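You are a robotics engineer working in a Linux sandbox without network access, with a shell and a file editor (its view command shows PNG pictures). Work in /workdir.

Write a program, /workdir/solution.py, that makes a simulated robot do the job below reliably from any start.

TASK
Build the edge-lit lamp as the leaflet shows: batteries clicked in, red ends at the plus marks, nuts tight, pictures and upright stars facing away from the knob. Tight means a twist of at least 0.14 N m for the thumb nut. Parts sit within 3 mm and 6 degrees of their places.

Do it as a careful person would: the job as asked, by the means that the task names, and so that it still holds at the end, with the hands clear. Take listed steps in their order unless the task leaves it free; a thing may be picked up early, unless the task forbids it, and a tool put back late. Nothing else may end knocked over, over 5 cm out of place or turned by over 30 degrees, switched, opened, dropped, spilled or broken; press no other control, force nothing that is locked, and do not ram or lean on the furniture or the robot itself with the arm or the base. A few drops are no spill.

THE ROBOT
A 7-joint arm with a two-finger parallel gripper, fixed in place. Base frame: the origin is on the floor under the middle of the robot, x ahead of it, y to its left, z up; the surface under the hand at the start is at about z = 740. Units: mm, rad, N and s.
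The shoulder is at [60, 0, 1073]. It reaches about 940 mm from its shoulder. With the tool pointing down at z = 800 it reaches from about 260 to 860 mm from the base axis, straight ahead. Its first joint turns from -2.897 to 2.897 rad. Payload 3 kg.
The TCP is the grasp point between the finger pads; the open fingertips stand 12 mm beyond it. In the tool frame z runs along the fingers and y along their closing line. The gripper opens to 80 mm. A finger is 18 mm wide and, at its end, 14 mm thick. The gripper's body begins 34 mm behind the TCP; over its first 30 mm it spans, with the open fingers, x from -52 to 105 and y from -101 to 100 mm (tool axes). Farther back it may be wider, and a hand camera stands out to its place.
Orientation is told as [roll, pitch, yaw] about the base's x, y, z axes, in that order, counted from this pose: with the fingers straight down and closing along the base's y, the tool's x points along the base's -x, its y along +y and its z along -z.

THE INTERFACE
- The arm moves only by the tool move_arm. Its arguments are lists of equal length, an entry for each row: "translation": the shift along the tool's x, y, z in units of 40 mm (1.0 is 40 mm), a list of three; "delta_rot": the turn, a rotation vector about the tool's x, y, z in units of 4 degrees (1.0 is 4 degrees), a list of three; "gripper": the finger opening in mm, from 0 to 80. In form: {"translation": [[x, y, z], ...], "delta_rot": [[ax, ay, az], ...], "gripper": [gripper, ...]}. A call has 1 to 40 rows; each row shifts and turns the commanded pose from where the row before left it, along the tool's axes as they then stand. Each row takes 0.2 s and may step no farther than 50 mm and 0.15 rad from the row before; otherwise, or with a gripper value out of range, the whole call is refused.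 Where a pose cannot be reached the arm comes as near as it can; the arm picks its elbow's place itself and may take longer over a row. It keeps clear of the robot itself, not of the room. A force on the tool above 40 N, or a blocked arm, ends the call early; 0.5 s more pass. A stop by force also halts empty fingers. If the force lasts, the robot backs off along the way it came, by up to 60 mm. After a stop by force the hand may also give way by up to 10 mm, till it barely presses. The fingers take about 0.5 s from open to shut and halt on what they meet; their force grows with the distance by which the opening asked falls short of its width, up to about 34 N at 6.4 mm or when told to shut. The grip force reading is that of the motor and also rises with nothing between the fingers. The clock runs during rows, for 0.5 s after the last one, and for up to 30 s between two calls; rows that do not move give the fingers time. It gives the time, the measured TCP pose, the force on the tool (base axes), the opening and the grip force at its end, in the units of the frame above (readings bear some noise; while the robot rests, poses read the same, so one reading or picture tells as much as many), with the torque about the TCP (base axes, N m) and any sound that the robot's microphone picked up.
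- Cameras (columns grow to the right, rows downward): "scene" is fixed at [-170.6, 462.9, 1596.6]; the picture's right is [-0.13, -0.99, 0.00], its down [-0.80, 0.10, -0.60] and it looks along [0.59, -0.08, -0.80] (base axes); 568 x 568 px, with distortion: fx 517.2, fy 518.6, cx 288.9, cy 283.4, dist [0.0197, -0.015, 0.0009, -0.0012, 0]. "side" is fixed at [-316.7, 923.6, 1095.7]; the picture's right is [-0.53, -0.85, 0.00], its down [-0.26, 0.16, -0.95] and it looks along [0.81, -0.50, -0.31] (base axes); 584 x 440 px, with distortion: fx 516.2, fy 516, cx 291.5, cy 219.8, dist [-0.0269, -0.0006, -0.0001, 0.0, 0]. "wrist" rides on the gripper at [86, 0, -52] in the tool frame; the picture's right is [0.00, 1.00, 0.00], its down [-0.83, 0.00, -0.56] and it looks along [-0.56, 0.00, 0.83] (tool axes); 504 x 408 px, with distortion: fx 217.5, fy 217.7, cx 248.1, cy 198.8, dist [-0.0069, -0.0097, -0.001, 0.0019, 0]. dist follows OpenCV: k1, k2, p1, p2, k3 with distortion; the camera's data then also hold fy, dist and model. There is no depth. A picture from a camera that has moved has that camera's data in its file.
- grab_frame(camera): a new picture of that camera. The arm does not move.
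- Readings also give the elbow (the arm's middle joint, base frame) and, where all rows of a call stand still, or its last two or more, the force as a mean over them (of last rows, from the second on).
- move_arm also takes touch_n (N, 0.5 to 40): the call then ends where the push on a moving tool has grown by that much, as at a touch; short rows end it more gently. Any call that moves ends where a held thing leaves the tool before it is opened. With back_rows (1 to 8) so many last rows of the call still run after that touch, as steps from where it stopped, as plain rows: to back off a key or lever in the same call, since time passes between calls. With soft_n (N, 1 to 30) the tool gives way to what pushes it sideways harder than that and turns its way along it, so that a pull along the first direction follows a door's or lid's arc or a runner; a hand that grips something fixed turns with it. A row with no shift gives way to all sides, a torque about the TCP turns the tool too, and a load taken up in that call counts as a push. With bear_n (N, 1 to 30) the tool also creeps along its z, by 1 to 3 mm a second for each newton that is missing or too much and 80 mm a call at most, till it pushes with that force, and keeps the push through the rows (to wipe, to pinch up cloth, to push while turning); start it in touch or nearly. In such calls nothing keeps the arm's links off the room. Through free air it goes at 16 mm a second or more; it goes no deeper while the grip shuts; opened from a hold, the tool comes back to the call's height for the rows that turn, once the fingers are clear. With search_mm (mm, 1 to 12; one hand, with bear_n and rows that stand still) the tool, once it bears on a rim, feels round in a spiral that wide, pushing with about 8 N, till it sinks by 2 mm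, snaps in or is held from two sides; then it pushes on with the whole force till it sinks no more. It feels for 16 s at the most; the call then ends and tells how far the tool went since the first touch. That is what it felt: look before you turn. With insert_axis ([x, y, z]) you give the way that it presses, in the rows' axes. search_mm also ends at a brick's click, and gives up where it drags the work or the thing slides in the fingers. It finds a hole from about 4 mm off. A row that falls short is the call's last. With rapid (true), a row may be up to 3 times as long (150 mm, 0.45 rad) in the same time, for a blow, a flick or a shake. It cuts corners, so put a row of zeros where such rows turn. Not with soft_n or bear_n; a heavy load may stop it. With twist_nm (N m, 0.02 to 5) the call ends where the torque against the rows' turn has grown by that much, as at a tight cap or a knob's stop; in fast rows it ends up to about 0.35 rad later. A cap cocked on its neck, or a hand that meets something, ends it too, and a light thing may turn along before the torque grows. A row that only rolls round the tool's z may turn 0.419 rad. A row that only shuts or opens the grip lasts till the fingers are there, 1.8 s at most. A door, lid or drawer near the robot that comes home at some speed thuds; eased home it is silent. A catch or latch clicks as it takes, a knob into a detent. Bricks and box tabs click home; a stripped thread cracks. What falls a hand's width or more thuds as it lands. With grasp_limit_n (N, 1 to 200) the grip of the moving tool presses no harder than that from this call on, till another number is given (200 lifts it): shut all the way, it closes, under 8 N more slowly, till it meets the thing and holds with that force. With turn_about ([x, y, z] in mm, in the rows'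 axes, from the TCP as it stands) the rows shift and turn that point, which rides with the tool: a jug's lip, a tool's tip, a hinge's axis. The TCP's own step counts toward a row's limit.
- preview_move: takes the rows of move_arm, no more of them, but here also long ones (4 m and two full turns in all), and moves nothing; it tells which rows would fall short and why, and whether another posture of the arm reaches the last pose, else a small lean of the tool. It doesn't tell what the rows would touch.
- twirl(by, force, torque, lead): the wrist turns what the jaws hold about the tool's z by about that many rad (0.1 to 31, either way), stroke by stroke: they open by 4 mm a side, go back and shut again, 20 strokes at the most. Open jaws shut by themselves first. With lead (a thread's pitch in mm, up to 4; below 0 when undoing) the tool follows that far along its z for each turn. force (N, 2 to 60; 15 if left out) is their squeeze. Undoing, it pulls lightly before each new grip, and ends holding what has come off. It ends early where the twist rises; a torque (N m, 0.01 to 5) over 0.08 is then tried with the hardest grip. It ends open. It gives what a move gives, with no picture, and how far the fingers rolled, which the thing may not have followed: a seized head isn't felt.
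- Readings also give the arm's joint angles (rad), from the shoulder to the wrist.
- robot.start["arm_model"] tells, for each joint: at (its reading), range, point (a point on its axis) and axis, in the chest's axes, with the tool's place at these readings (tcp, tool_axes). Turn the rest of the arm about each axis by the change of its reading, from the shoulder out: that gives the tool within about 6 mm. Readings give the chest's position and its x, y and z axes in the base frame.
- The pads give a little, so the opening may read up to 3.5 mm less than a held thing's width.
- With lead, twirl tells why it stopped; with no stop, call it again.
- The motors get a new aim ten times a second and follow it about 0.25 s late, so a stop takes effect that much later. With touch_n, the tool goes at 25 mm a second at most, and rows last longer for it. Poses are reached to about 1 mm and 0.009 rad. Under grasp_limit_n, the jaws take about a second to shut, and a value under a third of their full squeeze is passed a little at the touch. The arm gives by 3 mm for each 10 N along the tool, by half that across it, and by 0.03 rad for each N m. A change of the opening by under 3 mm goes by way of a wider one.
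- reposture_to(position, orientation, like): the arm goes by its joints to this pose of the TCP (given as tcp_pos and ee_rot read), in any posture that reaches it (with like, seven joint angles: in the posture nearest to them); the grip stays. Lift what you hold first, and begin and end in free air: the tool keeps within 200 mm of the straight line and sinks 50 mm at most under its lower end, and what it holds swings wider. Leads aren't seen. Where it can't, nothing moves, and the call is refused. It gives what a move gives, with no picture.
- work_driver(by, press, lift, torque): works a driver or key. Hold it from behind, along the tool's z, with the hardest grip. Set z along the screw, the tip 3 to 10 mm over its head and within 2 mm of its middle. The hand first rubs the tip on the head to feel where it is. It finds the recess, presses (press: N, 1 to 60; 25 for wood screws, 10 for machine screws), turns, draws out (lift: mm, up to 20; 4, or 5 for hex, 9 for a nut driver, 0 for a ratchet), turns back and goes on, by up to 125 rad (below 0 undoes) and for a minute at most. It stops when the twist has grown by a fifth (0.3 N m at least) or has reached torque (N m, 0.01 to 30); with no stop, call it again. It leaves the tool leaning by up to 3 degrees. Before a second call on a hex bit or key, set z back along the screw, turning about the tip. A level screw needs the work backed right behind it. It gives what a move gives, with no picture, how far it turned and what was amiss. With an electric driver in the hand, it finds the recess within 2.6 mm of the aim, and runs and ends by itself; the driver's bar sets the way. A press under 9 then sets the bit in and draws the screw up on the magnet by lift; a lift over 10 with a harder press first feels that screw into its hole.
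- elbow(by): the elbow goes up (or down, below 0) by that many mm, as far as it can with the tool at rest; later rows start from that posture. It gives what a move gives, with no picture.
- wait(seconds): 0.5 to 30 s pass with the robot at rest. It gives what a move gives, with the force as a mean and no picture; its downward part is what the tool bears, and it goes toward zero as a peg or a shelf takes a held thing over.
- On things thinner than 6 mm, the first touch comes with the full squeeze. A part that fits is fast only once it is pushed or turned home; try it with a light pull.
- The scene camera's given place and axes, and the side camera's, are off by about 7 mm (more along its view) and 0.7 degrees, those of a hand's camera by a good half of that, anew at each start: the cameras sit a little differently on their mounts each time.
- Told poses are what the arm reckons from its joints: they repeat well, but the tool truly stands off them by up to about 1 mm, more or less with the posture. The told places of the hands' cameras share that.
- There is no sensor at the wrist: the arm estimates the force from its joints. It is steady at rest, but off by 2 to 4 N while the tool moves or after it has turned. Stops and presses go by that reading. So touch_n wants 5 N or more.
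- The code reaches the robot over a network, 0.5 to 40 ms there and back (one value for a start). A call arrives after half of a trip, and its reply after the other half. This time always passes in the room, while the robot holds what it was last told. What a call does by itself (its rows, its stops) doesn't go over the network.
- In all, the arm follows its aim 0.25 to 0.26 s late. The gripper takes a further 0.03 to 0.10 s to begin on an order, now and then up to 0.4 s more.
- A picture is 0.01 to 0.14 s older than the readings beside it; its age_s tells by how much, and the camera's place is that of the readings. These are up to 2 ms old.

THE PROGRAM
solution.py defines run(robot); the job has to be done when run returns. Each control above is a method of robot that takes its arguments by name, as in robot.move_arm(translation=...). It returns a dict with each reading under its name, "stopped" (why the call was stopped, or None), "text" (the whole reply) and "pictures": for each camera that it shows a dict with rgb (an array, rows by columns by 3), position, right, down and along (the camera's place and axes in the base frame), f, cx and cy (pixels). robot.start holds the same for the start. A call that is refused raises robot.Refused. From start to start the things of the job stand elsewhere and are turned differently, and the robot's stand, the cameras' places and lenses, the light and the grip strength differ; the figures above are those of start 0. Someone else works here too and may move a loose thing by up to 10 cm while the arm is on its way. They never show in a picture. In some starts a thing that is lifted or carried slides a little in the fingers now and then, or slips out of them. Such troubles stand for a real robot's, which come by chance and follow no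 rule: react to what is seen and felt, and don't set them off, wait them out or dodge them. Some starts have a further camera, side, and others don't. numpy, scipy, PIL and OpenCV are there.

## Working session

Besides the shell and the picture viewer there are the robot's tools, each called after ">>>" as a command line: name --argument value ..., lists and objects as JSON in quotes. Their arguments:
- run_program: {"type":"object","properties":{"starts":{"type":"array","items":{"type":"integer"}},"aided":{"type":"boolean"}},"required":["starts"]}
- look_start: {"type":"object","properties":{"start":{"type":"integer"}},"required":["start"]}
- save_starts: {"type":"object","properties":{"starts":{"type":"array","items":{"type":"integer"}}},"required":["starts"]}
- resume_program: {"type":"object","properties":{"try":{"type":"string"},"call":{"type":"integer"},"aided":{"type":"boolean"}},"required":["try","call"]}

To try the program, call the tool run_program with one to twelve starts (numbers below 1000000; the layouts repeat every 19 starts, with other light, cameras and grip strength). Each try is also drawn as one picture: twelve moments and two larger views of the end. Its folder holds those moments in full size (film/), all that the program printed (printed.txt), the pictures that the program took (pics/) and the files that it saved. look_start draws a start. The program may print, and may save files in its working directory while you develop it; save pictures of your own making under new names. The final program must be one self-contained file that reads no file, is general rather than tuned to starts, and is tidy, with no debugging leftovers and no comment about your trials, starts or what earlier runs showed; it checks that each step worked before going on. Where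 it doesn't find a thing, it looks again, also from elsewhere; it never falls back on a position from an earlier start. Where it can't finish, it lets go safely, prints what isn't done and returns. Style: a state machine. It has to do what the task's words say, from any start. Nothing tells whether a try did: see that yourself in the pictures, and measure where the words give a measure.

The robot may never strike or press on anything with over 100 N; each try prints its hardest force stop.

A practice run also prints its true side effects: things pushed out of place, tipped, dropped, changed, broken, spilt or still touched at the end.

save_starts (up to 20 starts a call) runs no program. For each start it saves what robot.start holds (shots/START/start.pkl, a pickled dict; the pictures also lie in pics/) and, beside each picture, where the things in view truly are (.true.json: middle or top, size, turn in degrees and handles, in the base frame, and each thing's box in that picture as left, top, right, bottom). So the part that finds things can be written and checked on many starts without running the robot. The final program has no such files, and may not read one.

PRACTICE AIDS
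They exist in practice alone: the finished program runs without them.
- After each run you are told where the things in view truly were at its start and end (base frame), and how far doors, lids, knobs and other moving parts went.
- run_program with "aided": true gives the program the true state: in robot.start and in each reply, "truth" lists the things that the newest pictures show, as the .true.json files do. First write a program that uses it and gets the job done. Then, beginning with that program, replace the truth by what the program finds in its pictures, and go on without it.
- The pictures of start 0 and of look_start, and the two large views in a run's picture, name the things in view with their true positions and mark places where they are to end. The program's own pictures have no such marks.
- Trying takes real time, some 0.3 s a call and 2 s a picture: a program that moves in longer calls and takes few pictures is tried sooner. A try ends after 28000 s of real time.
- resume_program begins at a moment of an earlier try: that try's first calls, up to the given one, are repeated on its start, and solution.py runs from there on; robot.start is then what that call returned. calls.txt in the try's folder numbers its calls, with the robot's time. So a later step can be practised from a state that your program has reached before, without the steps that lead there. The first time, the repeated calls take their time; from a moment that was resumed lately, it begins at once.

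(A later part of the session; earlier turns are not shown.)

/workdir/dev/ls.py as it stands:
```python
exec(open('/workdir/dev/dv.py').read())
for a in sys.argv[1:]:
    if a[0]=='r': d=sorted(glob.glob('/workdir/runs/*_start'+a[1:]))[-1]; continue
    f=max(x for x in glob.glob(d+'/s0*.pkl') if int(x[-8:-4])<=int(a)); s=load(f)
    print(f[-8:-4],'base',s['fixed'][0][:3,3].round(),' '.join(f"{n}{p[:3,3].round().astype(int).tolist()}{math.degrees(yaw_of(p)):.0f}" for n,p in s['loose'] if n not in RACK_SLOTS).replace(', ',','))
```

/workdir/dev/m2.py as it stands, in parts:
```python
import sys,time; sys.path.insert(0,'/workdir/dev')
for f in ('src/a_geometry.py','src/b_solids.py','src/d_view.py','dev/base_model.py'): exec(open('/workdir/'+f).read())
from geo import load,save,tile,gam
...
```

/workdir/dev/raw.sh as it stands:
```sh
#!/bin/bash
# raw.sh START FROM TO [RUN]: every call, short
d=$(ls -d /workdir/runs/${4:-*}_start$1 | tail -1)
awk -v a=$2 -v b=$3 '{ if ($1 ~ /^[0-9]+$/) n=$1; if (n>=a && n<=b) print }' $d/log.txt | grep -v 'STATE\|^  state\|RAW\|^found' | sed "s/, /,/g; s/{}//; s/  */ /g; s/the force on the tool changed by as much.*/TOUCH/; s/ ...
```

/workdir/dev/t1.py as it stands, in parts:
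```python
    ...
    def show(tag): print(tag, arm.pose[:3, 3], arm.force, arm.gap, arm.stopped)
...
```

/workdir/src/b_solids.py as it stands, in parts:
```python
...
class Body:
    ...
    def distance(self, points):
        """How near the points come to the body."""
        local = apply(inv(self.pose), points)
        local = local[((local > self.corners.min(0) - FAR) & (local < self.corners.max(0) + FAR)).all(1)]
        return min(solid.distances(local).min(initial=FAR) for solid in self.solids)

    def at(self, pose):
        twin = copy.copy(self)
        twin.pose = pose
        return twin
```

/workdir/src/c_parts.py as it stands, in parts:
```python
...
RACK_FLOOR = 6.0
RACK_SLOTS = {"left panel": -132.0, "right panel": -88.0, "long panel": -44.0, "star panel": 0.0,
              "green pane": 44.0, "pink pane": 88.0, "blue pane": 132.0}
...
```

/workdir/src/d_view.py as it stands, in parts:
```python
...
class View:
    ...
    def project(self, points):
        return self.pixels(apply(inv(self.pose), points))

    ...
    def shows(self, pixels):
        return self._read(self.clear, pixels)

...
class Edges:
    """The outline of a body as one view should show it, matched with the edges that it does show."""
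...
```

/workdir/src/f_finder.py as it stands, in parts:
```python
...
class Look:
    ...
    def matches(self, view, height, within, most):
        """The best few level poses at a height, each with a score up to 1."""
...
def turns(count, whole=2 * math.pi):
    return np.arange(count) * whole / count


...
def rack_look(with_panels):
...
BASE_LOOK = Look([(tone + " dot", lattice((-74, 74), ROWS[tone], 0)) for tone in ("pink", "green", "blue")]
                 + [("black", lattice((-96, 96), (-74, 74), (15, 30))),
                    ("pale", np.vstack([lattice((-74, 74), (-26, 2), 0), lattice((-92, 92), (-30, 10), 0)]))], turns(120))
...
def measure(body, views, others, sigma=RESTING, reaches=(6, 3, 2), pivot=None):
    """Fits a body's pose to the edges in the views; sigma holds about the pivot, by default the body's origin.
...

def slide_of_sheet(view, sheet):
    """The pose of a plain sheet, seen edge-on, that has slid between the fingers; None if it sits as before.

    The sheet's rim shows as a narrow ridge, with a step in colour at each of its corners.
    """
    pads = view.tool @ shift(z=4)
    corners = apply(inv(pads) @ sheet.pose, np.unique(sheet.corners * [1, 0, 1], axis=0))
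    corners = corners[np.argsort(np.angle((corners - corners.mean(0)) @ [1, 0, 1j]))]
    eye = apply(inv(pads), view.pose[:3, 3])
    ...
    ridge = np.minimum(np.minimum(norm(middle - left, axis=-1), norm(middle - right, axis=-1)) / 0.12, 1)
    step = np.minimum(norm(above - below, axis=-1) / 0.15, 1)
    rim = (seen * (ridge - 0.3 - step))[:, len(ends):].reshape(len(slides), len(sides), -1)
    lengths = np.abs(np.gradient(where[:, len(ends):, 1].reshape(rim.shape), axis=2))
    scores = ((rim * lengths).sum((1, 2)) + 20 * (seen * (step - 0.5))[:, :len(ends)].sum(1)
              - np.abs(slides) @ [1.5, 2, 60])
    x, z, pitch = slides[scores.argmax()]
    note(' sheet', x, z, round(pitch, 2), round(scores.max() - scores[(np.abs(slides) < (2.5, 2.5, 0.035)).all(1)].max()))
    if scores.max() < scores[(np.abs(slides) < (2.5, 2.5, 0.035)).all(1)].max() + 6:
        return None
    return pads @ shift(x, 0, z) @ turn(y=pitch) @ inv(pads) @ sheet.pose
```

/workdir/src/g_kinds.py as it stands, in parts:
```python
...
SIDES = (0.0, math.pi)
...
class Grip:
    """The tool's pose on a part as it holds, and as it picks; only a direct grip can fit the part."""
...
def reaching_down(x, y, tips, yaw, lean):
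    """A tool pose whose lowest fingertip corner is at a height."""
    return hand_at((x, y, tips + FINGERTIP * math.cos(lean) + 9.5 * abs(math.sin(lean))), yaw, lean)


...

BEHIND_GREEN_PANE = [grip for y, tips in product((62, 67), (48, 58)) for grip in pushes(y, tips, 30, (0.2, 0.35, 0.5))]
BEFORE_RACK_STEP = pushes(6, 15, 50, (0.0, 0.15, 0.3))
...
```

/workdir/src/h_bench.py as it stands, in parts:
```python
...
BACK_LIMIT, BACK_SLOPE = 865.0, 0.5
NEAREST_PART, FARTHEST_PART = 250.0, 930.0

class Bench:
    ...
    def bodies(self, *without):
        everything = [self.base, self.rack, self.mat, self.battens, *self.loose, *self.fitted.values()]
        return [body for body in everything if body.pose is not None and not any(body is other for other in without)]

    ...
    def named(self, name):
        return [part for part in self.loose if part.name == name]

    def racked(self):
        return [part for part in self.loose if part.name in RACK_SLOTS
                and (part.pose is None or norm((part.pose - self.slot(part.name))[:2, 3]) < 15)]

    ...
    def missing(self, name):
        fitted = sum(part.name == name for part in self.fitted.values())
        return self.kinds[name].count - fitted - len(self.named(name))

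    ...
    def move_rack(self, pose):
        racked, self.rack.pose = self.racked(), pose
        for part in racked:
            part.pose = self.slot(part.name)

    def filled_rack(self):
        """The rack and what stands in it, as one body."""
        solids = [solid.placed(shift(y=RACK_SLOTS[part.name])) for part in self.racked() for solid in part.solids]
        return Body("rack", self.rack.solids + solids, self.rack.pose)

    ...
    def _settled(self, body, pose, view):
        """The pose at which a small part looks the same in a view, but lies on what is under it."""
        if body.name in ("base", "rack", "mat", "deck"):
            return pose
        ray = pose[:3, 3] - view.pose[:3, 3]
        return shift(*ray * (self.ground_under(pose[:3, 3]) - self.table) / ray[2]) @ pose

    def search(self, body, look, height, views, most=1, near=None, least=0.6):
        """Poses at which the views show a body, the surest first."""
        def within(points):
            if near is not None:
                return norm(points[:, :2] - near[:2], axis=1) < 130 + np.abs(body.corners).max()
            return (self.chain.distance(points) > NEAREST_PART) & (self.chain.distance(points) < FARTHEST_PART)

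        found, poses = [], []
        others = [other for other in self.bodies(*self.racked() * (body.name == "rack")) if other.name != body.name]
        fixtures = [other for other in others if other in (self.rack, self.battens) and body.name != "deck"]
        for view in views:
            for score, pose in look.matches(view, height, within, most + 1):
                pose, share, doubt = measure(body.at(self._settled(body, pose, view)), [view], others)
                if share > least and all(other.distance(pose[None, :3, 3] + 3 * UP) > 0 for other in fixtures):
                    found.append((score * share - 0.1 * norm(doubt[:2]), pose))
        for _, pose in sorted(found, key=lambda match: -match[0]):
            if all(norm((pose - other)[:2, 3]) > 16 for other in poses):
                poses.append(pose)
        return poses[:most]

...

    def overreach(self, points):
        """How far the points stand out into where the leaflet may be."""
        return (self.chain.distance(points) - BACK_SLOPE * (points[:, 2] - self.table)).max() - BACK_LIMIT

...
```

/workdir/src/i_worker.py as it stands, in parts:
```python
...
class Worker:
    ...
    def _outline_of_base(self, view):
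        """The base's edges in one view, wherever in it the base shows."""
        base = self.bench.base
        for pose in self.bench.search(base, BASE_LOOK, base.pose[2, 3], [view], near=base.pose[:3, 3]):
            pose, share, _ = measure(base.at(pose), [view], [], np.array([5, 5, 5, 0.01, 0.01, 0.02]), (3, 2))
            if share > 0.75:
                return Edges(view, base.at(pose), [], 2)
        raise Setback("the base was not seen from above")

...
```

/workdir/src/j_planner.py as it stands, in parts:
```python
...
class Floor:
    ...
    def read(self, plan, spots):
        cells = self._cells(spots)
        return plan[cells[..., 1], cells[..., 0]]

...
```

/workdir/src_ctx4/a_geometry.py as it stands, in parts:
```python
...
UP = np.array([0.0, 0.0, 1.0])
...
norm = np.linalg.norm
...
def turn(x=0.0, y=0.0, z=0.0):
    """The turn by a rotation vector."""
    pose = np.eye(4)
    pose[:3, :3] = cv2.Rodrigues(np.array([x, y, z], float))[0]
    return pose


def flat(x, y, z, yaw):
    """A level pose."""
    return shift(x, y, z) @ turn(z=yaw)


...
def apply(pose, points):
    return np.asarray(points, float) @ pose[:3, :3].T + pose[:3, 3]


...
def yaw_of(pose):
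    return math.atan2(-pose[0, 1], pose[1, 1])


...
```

View /workdir/pics/a.png

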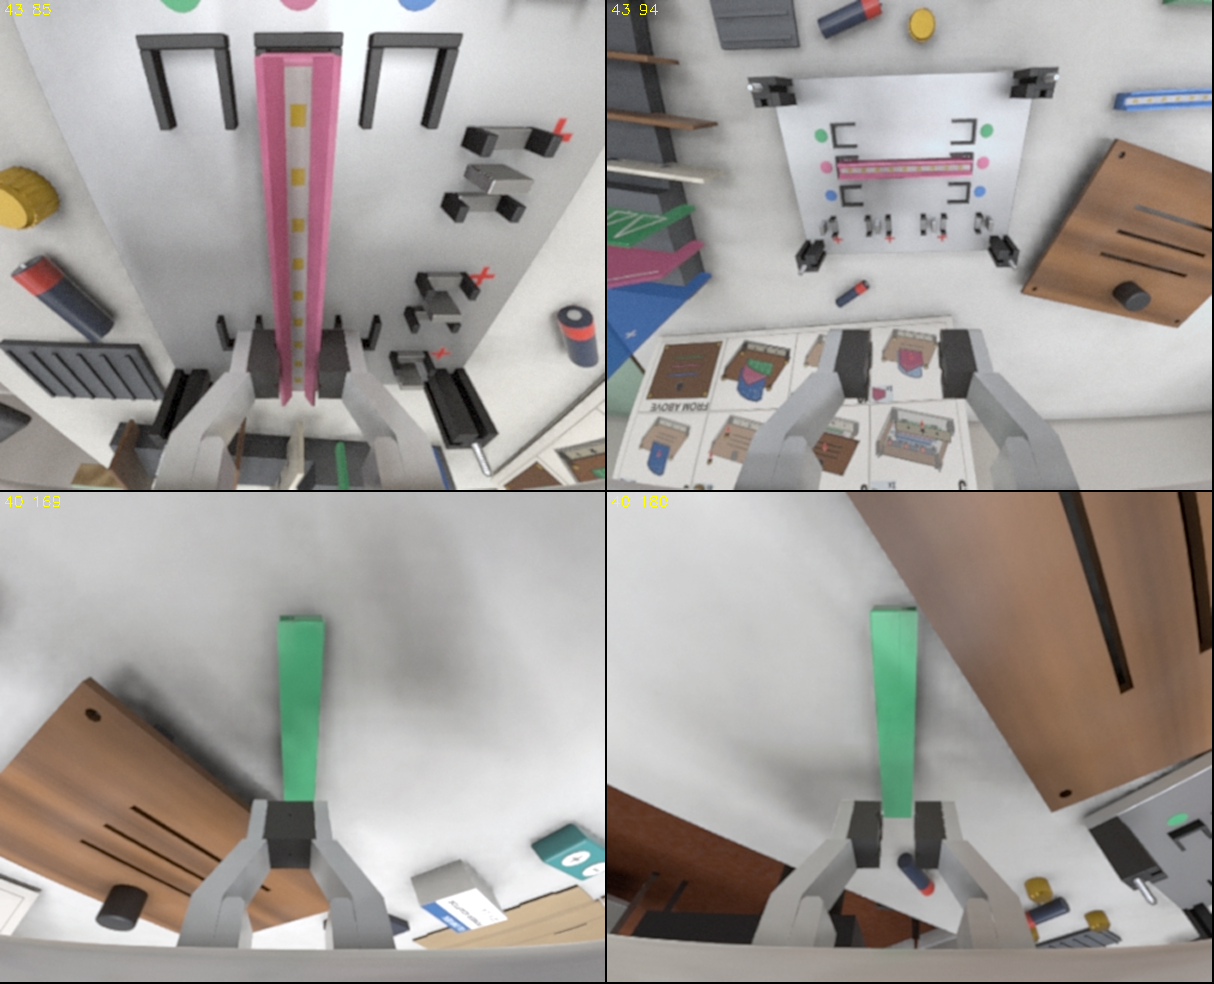

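```bash
cd /workdir && dev/raw.sh 43 118 160 | grep -v "^ [0-9]* \(m\|repo\)" | cut -c1-110; python dev/ls.py r43 151 r40 166
```

```text
SETBACK the green bar slipped out of the fingers
 126 picture
 129 picture
 seen base [ 0.3 -0.1 -0. -0.7 -0.2 0.4] 0.96
 SEATED green bar [-0. 0. 0. 0. 0. 0.] 0.0
 133 picture
 136 picture
 139 picture
 142 picture
 145 picture
 148 picture
 151 picture
STEP 2 green bar cost 0.8 grip [ 0. 0. 20.] [ 0. 0. -1.] -1.0 skew [0. 0. 0.]
 154 picture
 seen green bar [ 1.1 0.8 -0. 0.5 -0.3 -2.4] 0.22
SETBACK the green bar is not where it was
 159 picture
0151 base [550. 480. 750.] battery[361,382,746]-56 battery[491,364,746]154 battery[702,536,746]173 deck[419,728,759]-61 nut[404,417,739]0 nut[459,408,739]0 nut[409,347,739]-1 nut[238,501,739]0 green bar[272,574,739]138
0166 base [513. 525. 751.] battery[385,398,747]-129 battery[260,475,746]-66 battery[740,453,746]150 deck[342,718,760]-55 nut[333,415,740]0 nut[369,445,740]1 nut[450,372,740]1 nut[384,343,740]-0 green bar[253,617,740]88
```

```bash
cd /workdir && cp -r src src_016 && python - <<'E'
def edit(p, *pairs):
    s=open(p).read()
    for a,b in pairs:
        if isinstance(a,tuple):
            i=s.index(a[0]); j=s.index(a[1],i) if a[1] else len(s); s=s[:i]+b+s[j:]
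        else:
            assert s.count(a)==1,(p,a,s.count(a)); s=s.replace(a,b)
    open(p,'w').write(s)
open('dev/ed.py','w').write('''def edit(p, *pairs):
    s=open(p).read()
    for a,b in pairs:
        if isinstance(a,tuple):
            i=s.index(a[0]); j=s.index(a[1],i) if a[1] else len(s); s=s[:i]+b+s[j:]
        else:
            assert s.count(a)==1,(p,a,s.count(a)); s=s.replace(a,b)
    open(p,'w').write(s)
''')
edit('src/f_finder.py',
('def slide_of_sheet(view, sheet):','''def extent(body, view, others):
    """How many points of a body's outline a view should show."""
    return Edges(view, body, others, 2).expected


def recognise(body, view, others):
    """Measures a body that may have toppled; gives it as it lies, its share and the fit's uncertainty."""
    def fit(twin, spin):
        pose, share, doubt = measure(twin.at(body.pose @ turn(z=spin)), [view], others, reaches=(7, 3, 2))
        weight = (share - 0.5) * extent(twin.at(pose), view, others) * (1.0 if twin.quarters == body.quarters else 0.8)
        return weight, twin.at(flat(*pose[:3, 3], yaw_of(pose))), share, doubt

    fits = [fit(body, 0.0)]
    if body.quarters or fits[0][2] < 0.9:
        fits += [fit(twin, spin) for twin, spin in product(body.postures, turns(6 if body.name == "nut" else 1, math.pi))]
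    return max(fits, key=lambda found: found[0])[1:]


def slide_of_sheet(view, sheet, margin):'''),
("].max() + 6:","].max() + margin:"))
edit('src/g_kinds.py',
('''BEHIND_GREEN_PANE =''','''def tips(part, side):
    """Places for the open fingers around a toppled part, from which one of them can roll it towards a side."""
    _, width, height = np.ptp(part.corners, axis=0)
    return [Grip(abs(x) / 30 + 2 * abs(lean), width + 18, reaching_down(x, side * 5, 0.6 * height, yaw, lean))
            for x, yaw, lean in product((0, -25, 25) if part.name != "nut" else (0,), SIDES, (0, -0.25))]


BEHIND_GREEN_PANE ='''))
edit('src/h_bench.py',
("NEAREST_PART, FARTHEST_PART = 250.0, 930.0","NEAREST_PART, FARTHEST_PART, FARTHEST_STATION = 250.0, 885.0, 930.0\n# With fewer points of its outline in view, a thing can't be told.\nLEAST_EXTENT = 25"),
(("    def search(self, body","    def overreach"),'''    def search(self, body, look, height, views, most=1, near=None, least=0.6, known=()):
        """The body as it lies wherever the views show it, the surest first; known places are tried as well."""
        def within(points):
            if near is not None:
                return norm(points[:, :2] - near[:2], axis=1) < 130 + np.abs(body.corners).max()
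            farthest = FARTHEST_STATION if body.name in STATIONS else FARTHEST_PART
            return (self.chain.distance(points) > NEAREST_PART) & (self.chain.distance(points) < farthest)

        found, things = [], []
        others = [other for other in self.bodies(*self.racked() * (body.name == "rack")) if other.name != body.name]
        fixtures = [other for other in others if other in (self.rack, self.battens) and body.name != "deck"]
        for view in views:
            guesses = [(score, body.at(self._settled(body, pose, view)))
                       for score, pose in look.matches(view, height, within, most + 1)]
            for score, guess in guesses + [(1.2, part) for part in known]:
                thing, share, doubt = recognise(guess, view, others)
                if (share > least and extent(thing, view, others) > 0.35 * extent(thing, view, [])
                        and all(other.distance(thing.pose[None, :3, 3] + 3 * UP) > 0 for other in fixtures)):
                    found.append((score * share - 0.1 * norm(doubt[:2]), thing))
        for _, thing in sorted(found, key=lambda match: -match[0]):
            if all(thing.apart_from(other) for other in things):
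                things.append(thing)
        return things[:most]

    def find_rack(self, views):
        """Looks for the rack by its panes; false if the views don't show it."""
        look = rack_look(with_panels=len(self.racked()) == len(RACK_SLOTS))
        found = self.search(self.filled_rack(), look, self.table + RACK_FLOOR, views)
        if found:
            self.move_rack(found[0].pose)
        return bool(found)

    def could_show(self, part, view):
        return extent(part, view, self.bodies(part)) > max(LEAST_EXTENT / 2, 0.5 * extent(part, view, []))

    def find_parts(self, views, only_missing=False):
        """Renews the list of loose parts as far as the views show the table."""
        for kind in self.kinds.values():
            known = self.named(kind.name)
            wanted = self.missing(kind.name) + len(known)
            if kind.look is None or wanted <= 0 or only_missing and wanted == len(known):
                continue
            unseen = [part for part in known if not any(
                view.shows(view.project(apply(part.pose, part.corners))).all() and self.could_show(part, view)
                for view in views)]
            taken = unseen + [part for part in self.fitted.values() if part.name == kind.name]
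            found = self.search(kind, kind.look, self.table + kind.rest, views, kind.count + 1, known=known)
            parts = (unseen + [part for part in found if all(part.apart_from(other) for other in taken)])[:wanted]
            self.loose = [part for part in self.loose if part.name != kind.name] + parts
            if kind.name == "deck" and parts and self.battens.pose is None:
                self.battens.pose = parts[0].pose

'''),
('''        if body.name in ("base", "rack", "mat", "deck"):''','''        if body.name in STATIONS:'''),
("LEAST_EXTENT = 25","LEAST_EXTENT = 25\nSTATIONS = (\"base\", \"rack\", \"mat\", \"deck\")"),
)
edit('src/b_solids.py',
('''    def at(self, pose):
''','''    def apart_from(self, other):
        return norm((self.pose - other.pose)[:3, 3] * [1, 1, 0.5]) > 16

    def at(self, pose):
'''))
edit('src/i_worker.py',
('''        for pose in self.bench.search(base, BASE_LOOK, base.pose[2, 3], [view], near=base.pose[:3, 3]):
            pose, share, _ = measure(base.at(pose), [view]''','''        for found in self.bench.search(base, BASE_LOOK, base.pose[2, 3], [view], near=base.pose[:3, 3]):
            pose, share, _ = measure(found, [view]'''))
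E
grep -n "35 for other in fitted" src_016/h_bench.py; grep -n "search(" src/*.py dev/f4.py dev/ghost.py; cat dev/f4.py dev/ghost.py
```

```text
118:                     if all(norm((pose - other)[:2, 3]) > 35 for other in fitted)]
src/d_view.py:162:            self._search(points[keep], where[keep], normals[keep], contrast[keep], reach)
src/d_view.py:175:    def _search(self, points, where, normals, contrast, reach):
src/h_bench.py:85:    def search(self, body, look, height, views, most=1, near=None, least=0.6, known=()):
src/h_bench.py:112:        found = self.search(self.filled_rack(), look, self.table + RACK_FLOOR, views)
src/h_bench.py:131:            found = self.search(kind, kind.look, self.table + kind.rest, views, kind.count + 1, known=known)
src/i_worker.py:105:        for found in self.bench.search(base, BASE_LOOK, base.pose[2, 3], [view], near=base.pose[:3, 3]):
src/k_handler.py:59:            for pose in bench.search(lamp, look, lamp.pose[2, 3], [view], near=lamp.pose[:3, 3]):
src/l_job.py:86:        bases = bench.search(bench.base, BASE_LOOK, bench.table + PLATE_HEIGHT, views)
src/l_job.py:95:        bench.mat.pose = next(iter(bench.search(bench.mat, MAT_LOOK, bench.table, views, least=0.66)), None)
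src/l_job.py:302:    def search(self):
dev/f4.py:13:    b=B.search(B.base,BASE_LOOK,751,vs)
dev/f4.py:15:    B.base.pose=b[0]; B.mat.pose=next(iter(B.search(B.mat,MAT_LOOK,740,vs,least=.66)),None); B.find_parts(vs); o=[] if B.mat.pose is not None else ['nomat']
# survey check on all saved survey pictures against the truth
exec(open('/workdir/dev/dv.py').read())
from multiprocessing import Pool
NAMES={'battery':'battery','nut':'thumb nut','deck':'slotted deck',**{t+' bar':t+' light bar' for t in ROWS}}
def one(d):
    i=int(d.split('start')[1])%19; T=truth(i); B=Bench(CH); st=sorted(glob.glob(f'/workdir/runs/{d}/s0*.pkl')); t0=time.time()
    m=load(st[0])['mount'] if st else None
    fs=pics(d)[:3]
    if len(fs)<3: return ''
    vs=[]
    for f in fs:
        c=load(f); vs.append(View(c,c['tcp'],c['gap'],MOUNT if m is None else m))
    b=B.search(B.base,BASE_LOOK,751,vs)
    if not b or not B.find_rack(vs): return f'{d} NO STATION {len(b)}'
    B.base.pose=b[0]; B.mat.pose=next(iter(B.search(B.mat,MAT_LOOK,740,vs,least=.66)),None); B.find_parts(vs); o=[] if B.mat.pose is not None else ['nomat']
    tol=6 if st else 14
    e=norm(B.rack.pose[:2,3]-[t for t in T if t['name']=='star panel'][0]['centre'][:2])
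    if e>tol: o.append(f'rack off {e:.0f}')
    for k,n in NAMES.items():
        ts=[t['centre'] for t in T if t['name']==n]; ps=[p.pose[:3,3] for p in B.named(k)]
        if B.missing(k): o.append(f'miss {k}')
        for p in ps:
            e=min(norm(p[:2]-t[:2]) for t in ts)
            if e>tol and (k!='nut' or len(ts)==4): o.append(f'{k} off {e:.0f}')
            if k=='battery' and p[2]>749: o.append(f'batt z{p[2]:.0f}')
    return f'{d} {o} {time.time()-t0:.0f}s' if o else ''
if __name__=='__main__':
    D=[os.path.basename(d) for a in sys.argv[1:] for d in sorted(glob.glob('/workdir/runs/'+a))]
    print(len(D),*filter(None,Pool(2).map(one,D,1)),sep='\n')
# runs the real Job on a kinematic ghost arm, from saved surveys
exec(open('/workdir/dev/p1.py').read().split("def simulate")[0])
def dump(j): pass
OUT=[]
def note(*a):
    if a[0]=='STEP':
        if a[3] or a[5]>2.5 or a[2]=='pink pane': OUT.append(f"{'park-' if a[3] else ''}{a[2]}({a[5]}{' %s %.1f'%(a[7][[0,2]],a[8][0]) if 'pane' in a[2] and 'panel' not in a[2] else ''})")
        G.ctx=a[2]
    elif a[0]=='SETBACK': OUT.append('!'+str(a[1]).upper())
    elif a[0]==' base way' and not a[2]: OUT.append(f'base{a[1][[0,1,5]].round()}')
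    elif a[0]==' pull': OUT.append(f'rack{a[1]}{a[2]}')
    elif a[0]==' deck at': OUT.append('pulldeck')
    elif a[0]=='STATE': G.state=a[1]
def print(*a,**k): OUT.append(' '.join(map(str,a))) if not ':' in str(a[0]) or 'Not' in a[0] else 0
class G: state=ctx=''; seen=set(); t=0
def flag(s):
    k=(s.split('=')[0],G.state,G.ctx)
    if k not in G.seen: G.seen.add(k); OUT.append(f'[{G.state[:4]} {G.ctx}: {s}]')
class Robot:
    class Refused(Exception): pass
    def __init__(s,i): s.start=load(f'/workdir/shots/{i}/start.pkl')
def ghost(i):
    OUT.clear(); G.seen=set(); t0=time.time(); job=Job(Robot(i)); h=job.hand; a=h.arm; B=job.bench
    if i<12 and i!=7: job.floor=restore_bench(B,load(sorted(glob.glob(f'/workdir/runs/012_start{i+19}/s0*.pkl'))[0]))
    else:
        B0,F=bench_of(i); B.__dict__.update({k:v for k,v in B0.__dict__.items() if k!='chain'}); F.bench=B; job.floor=F
    job.rack_home=B.rack.pose; im0=draw(B,job.floor); a.opening=0
    def check(p,target):
        s=CH.stretch(p)-FULL_STRETCH
        if s>3: flag(f'stretch={s:.0f}')
        cl=B.cloud(target,*[B.battens]*(G.ctx=='deck')); cl=cl[norm(cl-p[:3,3],axis=1)<300]
        f,m=B.room(p,a.gap,cl)
        if f<-1 and G.state not in('PULL_RACK','RETURN_RACK','PULL_DECK'): flag(f'finger={f:.1f}')
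        if m<1 and G.state not in('PULL_RACK','RETURN_RACK','PLACE_BASE'): flag(f'palm={m:.1f}')
    def rows(poses,**o):
        if 'grasp_limit_n' in o: a.gap=(19 if G.state=='PLACE_BASE' else job.plan.grip.width-1) if a.opening==0 else a.opening
        elif not h.held and G.state not in('PLACE_BASE','TIGHTEN'): a.gap=a.opening
        for p in poses[::-3]: check(p,B.base if G.state=='PLACE_BASE' else job.plan and job.plan.part if G.state!='FIT' or h.held else None)
        a.aim=a.pose=poses[-1]; a.stopped=None; a.heard='snap'; j=CH.solve(a.pose); a.joints=a.joints if j is None else j; return True
    def swing(goal,j):
        r=h._way_room(a.joints,j,B.cloud())
        if r<8: flag(f'way={r:.0f}')
        a.aim=a.pose=goal; a.joints=j; a.stopped=None; return True
    def feel(step,**o):
        if G.state in('FIT','PARK') and G.ctx not in('pink pane','green pane'): step=step+(4 if G.ctx=='battery' and G.state=='FIT' else 2.5)*UP
        a.move(shift(*step)@a.aim); return True
    def twirl(**o):
        cl=B.cloud(B.fitted[job.step]); r=min(B.room(a.pose@turn(z=q),30,cl)[1] for q in turns(24))
        if r<5: flag(f'twirl={r:.0f}')
        a.stopped='torque asked'; return 37
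    a._rows,a.swing,a.feel,a.twirl=rows,swing,feel,twirl
    h.picture=lambda:None; h.sight=lambda b,v:True; h.sight_held=lambda v:None; h.shows_in_place=lambda p,v:True; B.find_parts=lambda *a,**k:None
    def survey(): OUT.append('SURVEY'); return State.GIVE_UP
    job.survey=survey
    def recover(): return None
    job.recover=recover
    job.run(State.CHOOSE)
    sys.stdout.write(f'{i}: '+' '.join(OUT)+f' {time.time()-t0:.0f}s\n'); sys.stdout.flush()
    im=np.ascontiguousarray(np.hstack([im0,draw(B,job.floor)])); cv2.putText(im,str(i),(5,20),0,.7,(255,0,0),2); return im
if __name__=='__main__':
    from multiprocessing import Pool
    L=[int(a) for a in sys.argv[1:]] or range(19)
    out(Pool(2).map(ghost,L,1)[:6],2)
```

```bash
cd /workdir && diff -rq src src_016; grep -n "def recognise\|def extent\|def tips\|def could_show\|def apart_from\|def may_topple\|^LEANS\|^STATIONS" src/*.py; cat dev/ed.py | head -3; cat dev/p1.py | head -30
```

```text
Files src/b_solids.py and src_016/b_solids.py differ
Files src/f_finder.py and src_016/f_finder.py differ
Files src/g_kinds.py and src_016/g_kinds.py differ
Files src/h_bench.py and src_016/h_bench.py differ
Files src/i_worker.py and src_016/i_worker.py differ
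src/b_solids.py:95:    def apart_from(self, other):
src/f_finder.py:123:def extent(body, view, others):
src/f_finder.py:128:def recognise(body, view, others):
src/g_kinds.py:97:def tips(part, side):
src/g_kinds.py:120:    def may_topple(self):
src/g_kinds.py:174:LEANS = {"bar": [np.eye(4)] + [shift(0, side * 0.84, 2) @ turn(x=side * 0.29) for side in (-1, 1)],
src/h_bench.py:10:STATIONS = ("base", "rack", "mat", "deck")
src/h_bench.py:117:    def could_show(self, part, view):
def edit(p, *pairs):
    s=open(p).read()
    for a,b in pairs:
# offline planning through a whole job, from saved surveys
exec(open('/workdir/dev/dv.py').read())
def bench_of(i):
    d=glob.glob(f'/workdir/runs/007_start{i}')
    cs=[load(f) for f in pics(f'007_start{i}')[:3]] if d and i!=4 else [load(f'/workdir/runs/006_start{i}/s{k}.pkl') for k in range(3)]
    vs=[View(c,c['tcp'],c['gap']) for c in cs]; B=Bench(CH); T=truth(i)
    g=lambda n,z:[flat(*t['centre'][:2],z or t['centre'][2],math.radians(t['yaw'])) for t in T if t['name']==n]
    B.base.pose=g('lamp base',751)[0]; B.move_rack(g('star panel',746)[0])
    m=B.search(B.mat,MAT_LOOK,740,vs,least=.66); B.mat.pose=m[0] if m else None
    K=B.kinds; B.loose+=[K['deck'].at(g('slotted deck',760)[0])]+[K['battery'].at(p) for p in g('battery',0)]+[K[t+' bar'].at(g(t+' light bar',740)[0]) for t in ROWS]; B.battens.pose=B.named('deck')[0].pose
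    B.loose+=[K['nut'].at(p) for p in B.search(K['nut'],NUT_LOOK,740,vs,4)]
    return B,Floor(B,vs)
def draw(B,F,way=()):
    im=np.repeat((255-F.strange*120)[...,None],3,2).astype(np.uint8); im=cv2.resize(im,None,fx=2.5,fy=2.5,interpolation=0)
    px=lambda p:np.rint(np.c_[((in_plan(p)-F.corner)/2).real,((in_plan(p)-F.corner)/2).imag]).astype(np.int32)
    for b,c in [(b,(0,0,200)) for b in B.bodies()]+[(B.base.at(w),(255,0,0)) for w in way[-1:]]: cv2.polylines(im,[cv2.convexHull(px(apply(b.pose,b.corners)))],True,c,1)
    cv2.circle(im,tuple(px([CH.shoulder])[0].tolist()),394,(0,160,0),1); return im[::-1][150:570,90:560]
def simulate(i):
    B,F=bench_of(i); o=[f'{i}: nuts{len(B.named("nut"))}']; t=time.time(); im=draw(B,F)
    def fetch(parts,sh=()):
        pl=[best_plan(B,[p],F.parking(p,sh),False) for p in parts]; p=min(filter(None,pl),key=lambda p:p.cost,default=None)
        if not p: o.append('CANTFETCH-'+parts[0].name); return False
        p.part.pose=p.goal; o.append(f'park-{p.part.name}({p.cost:.1f})'); return True
    try:
        for k in range(8):
            if F.base_is_placed(): break
            way,bl=F.base_way()
            if k==0: im=draw(B,F,way)
            if bl:
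                if not fetch(bl,way): break
```

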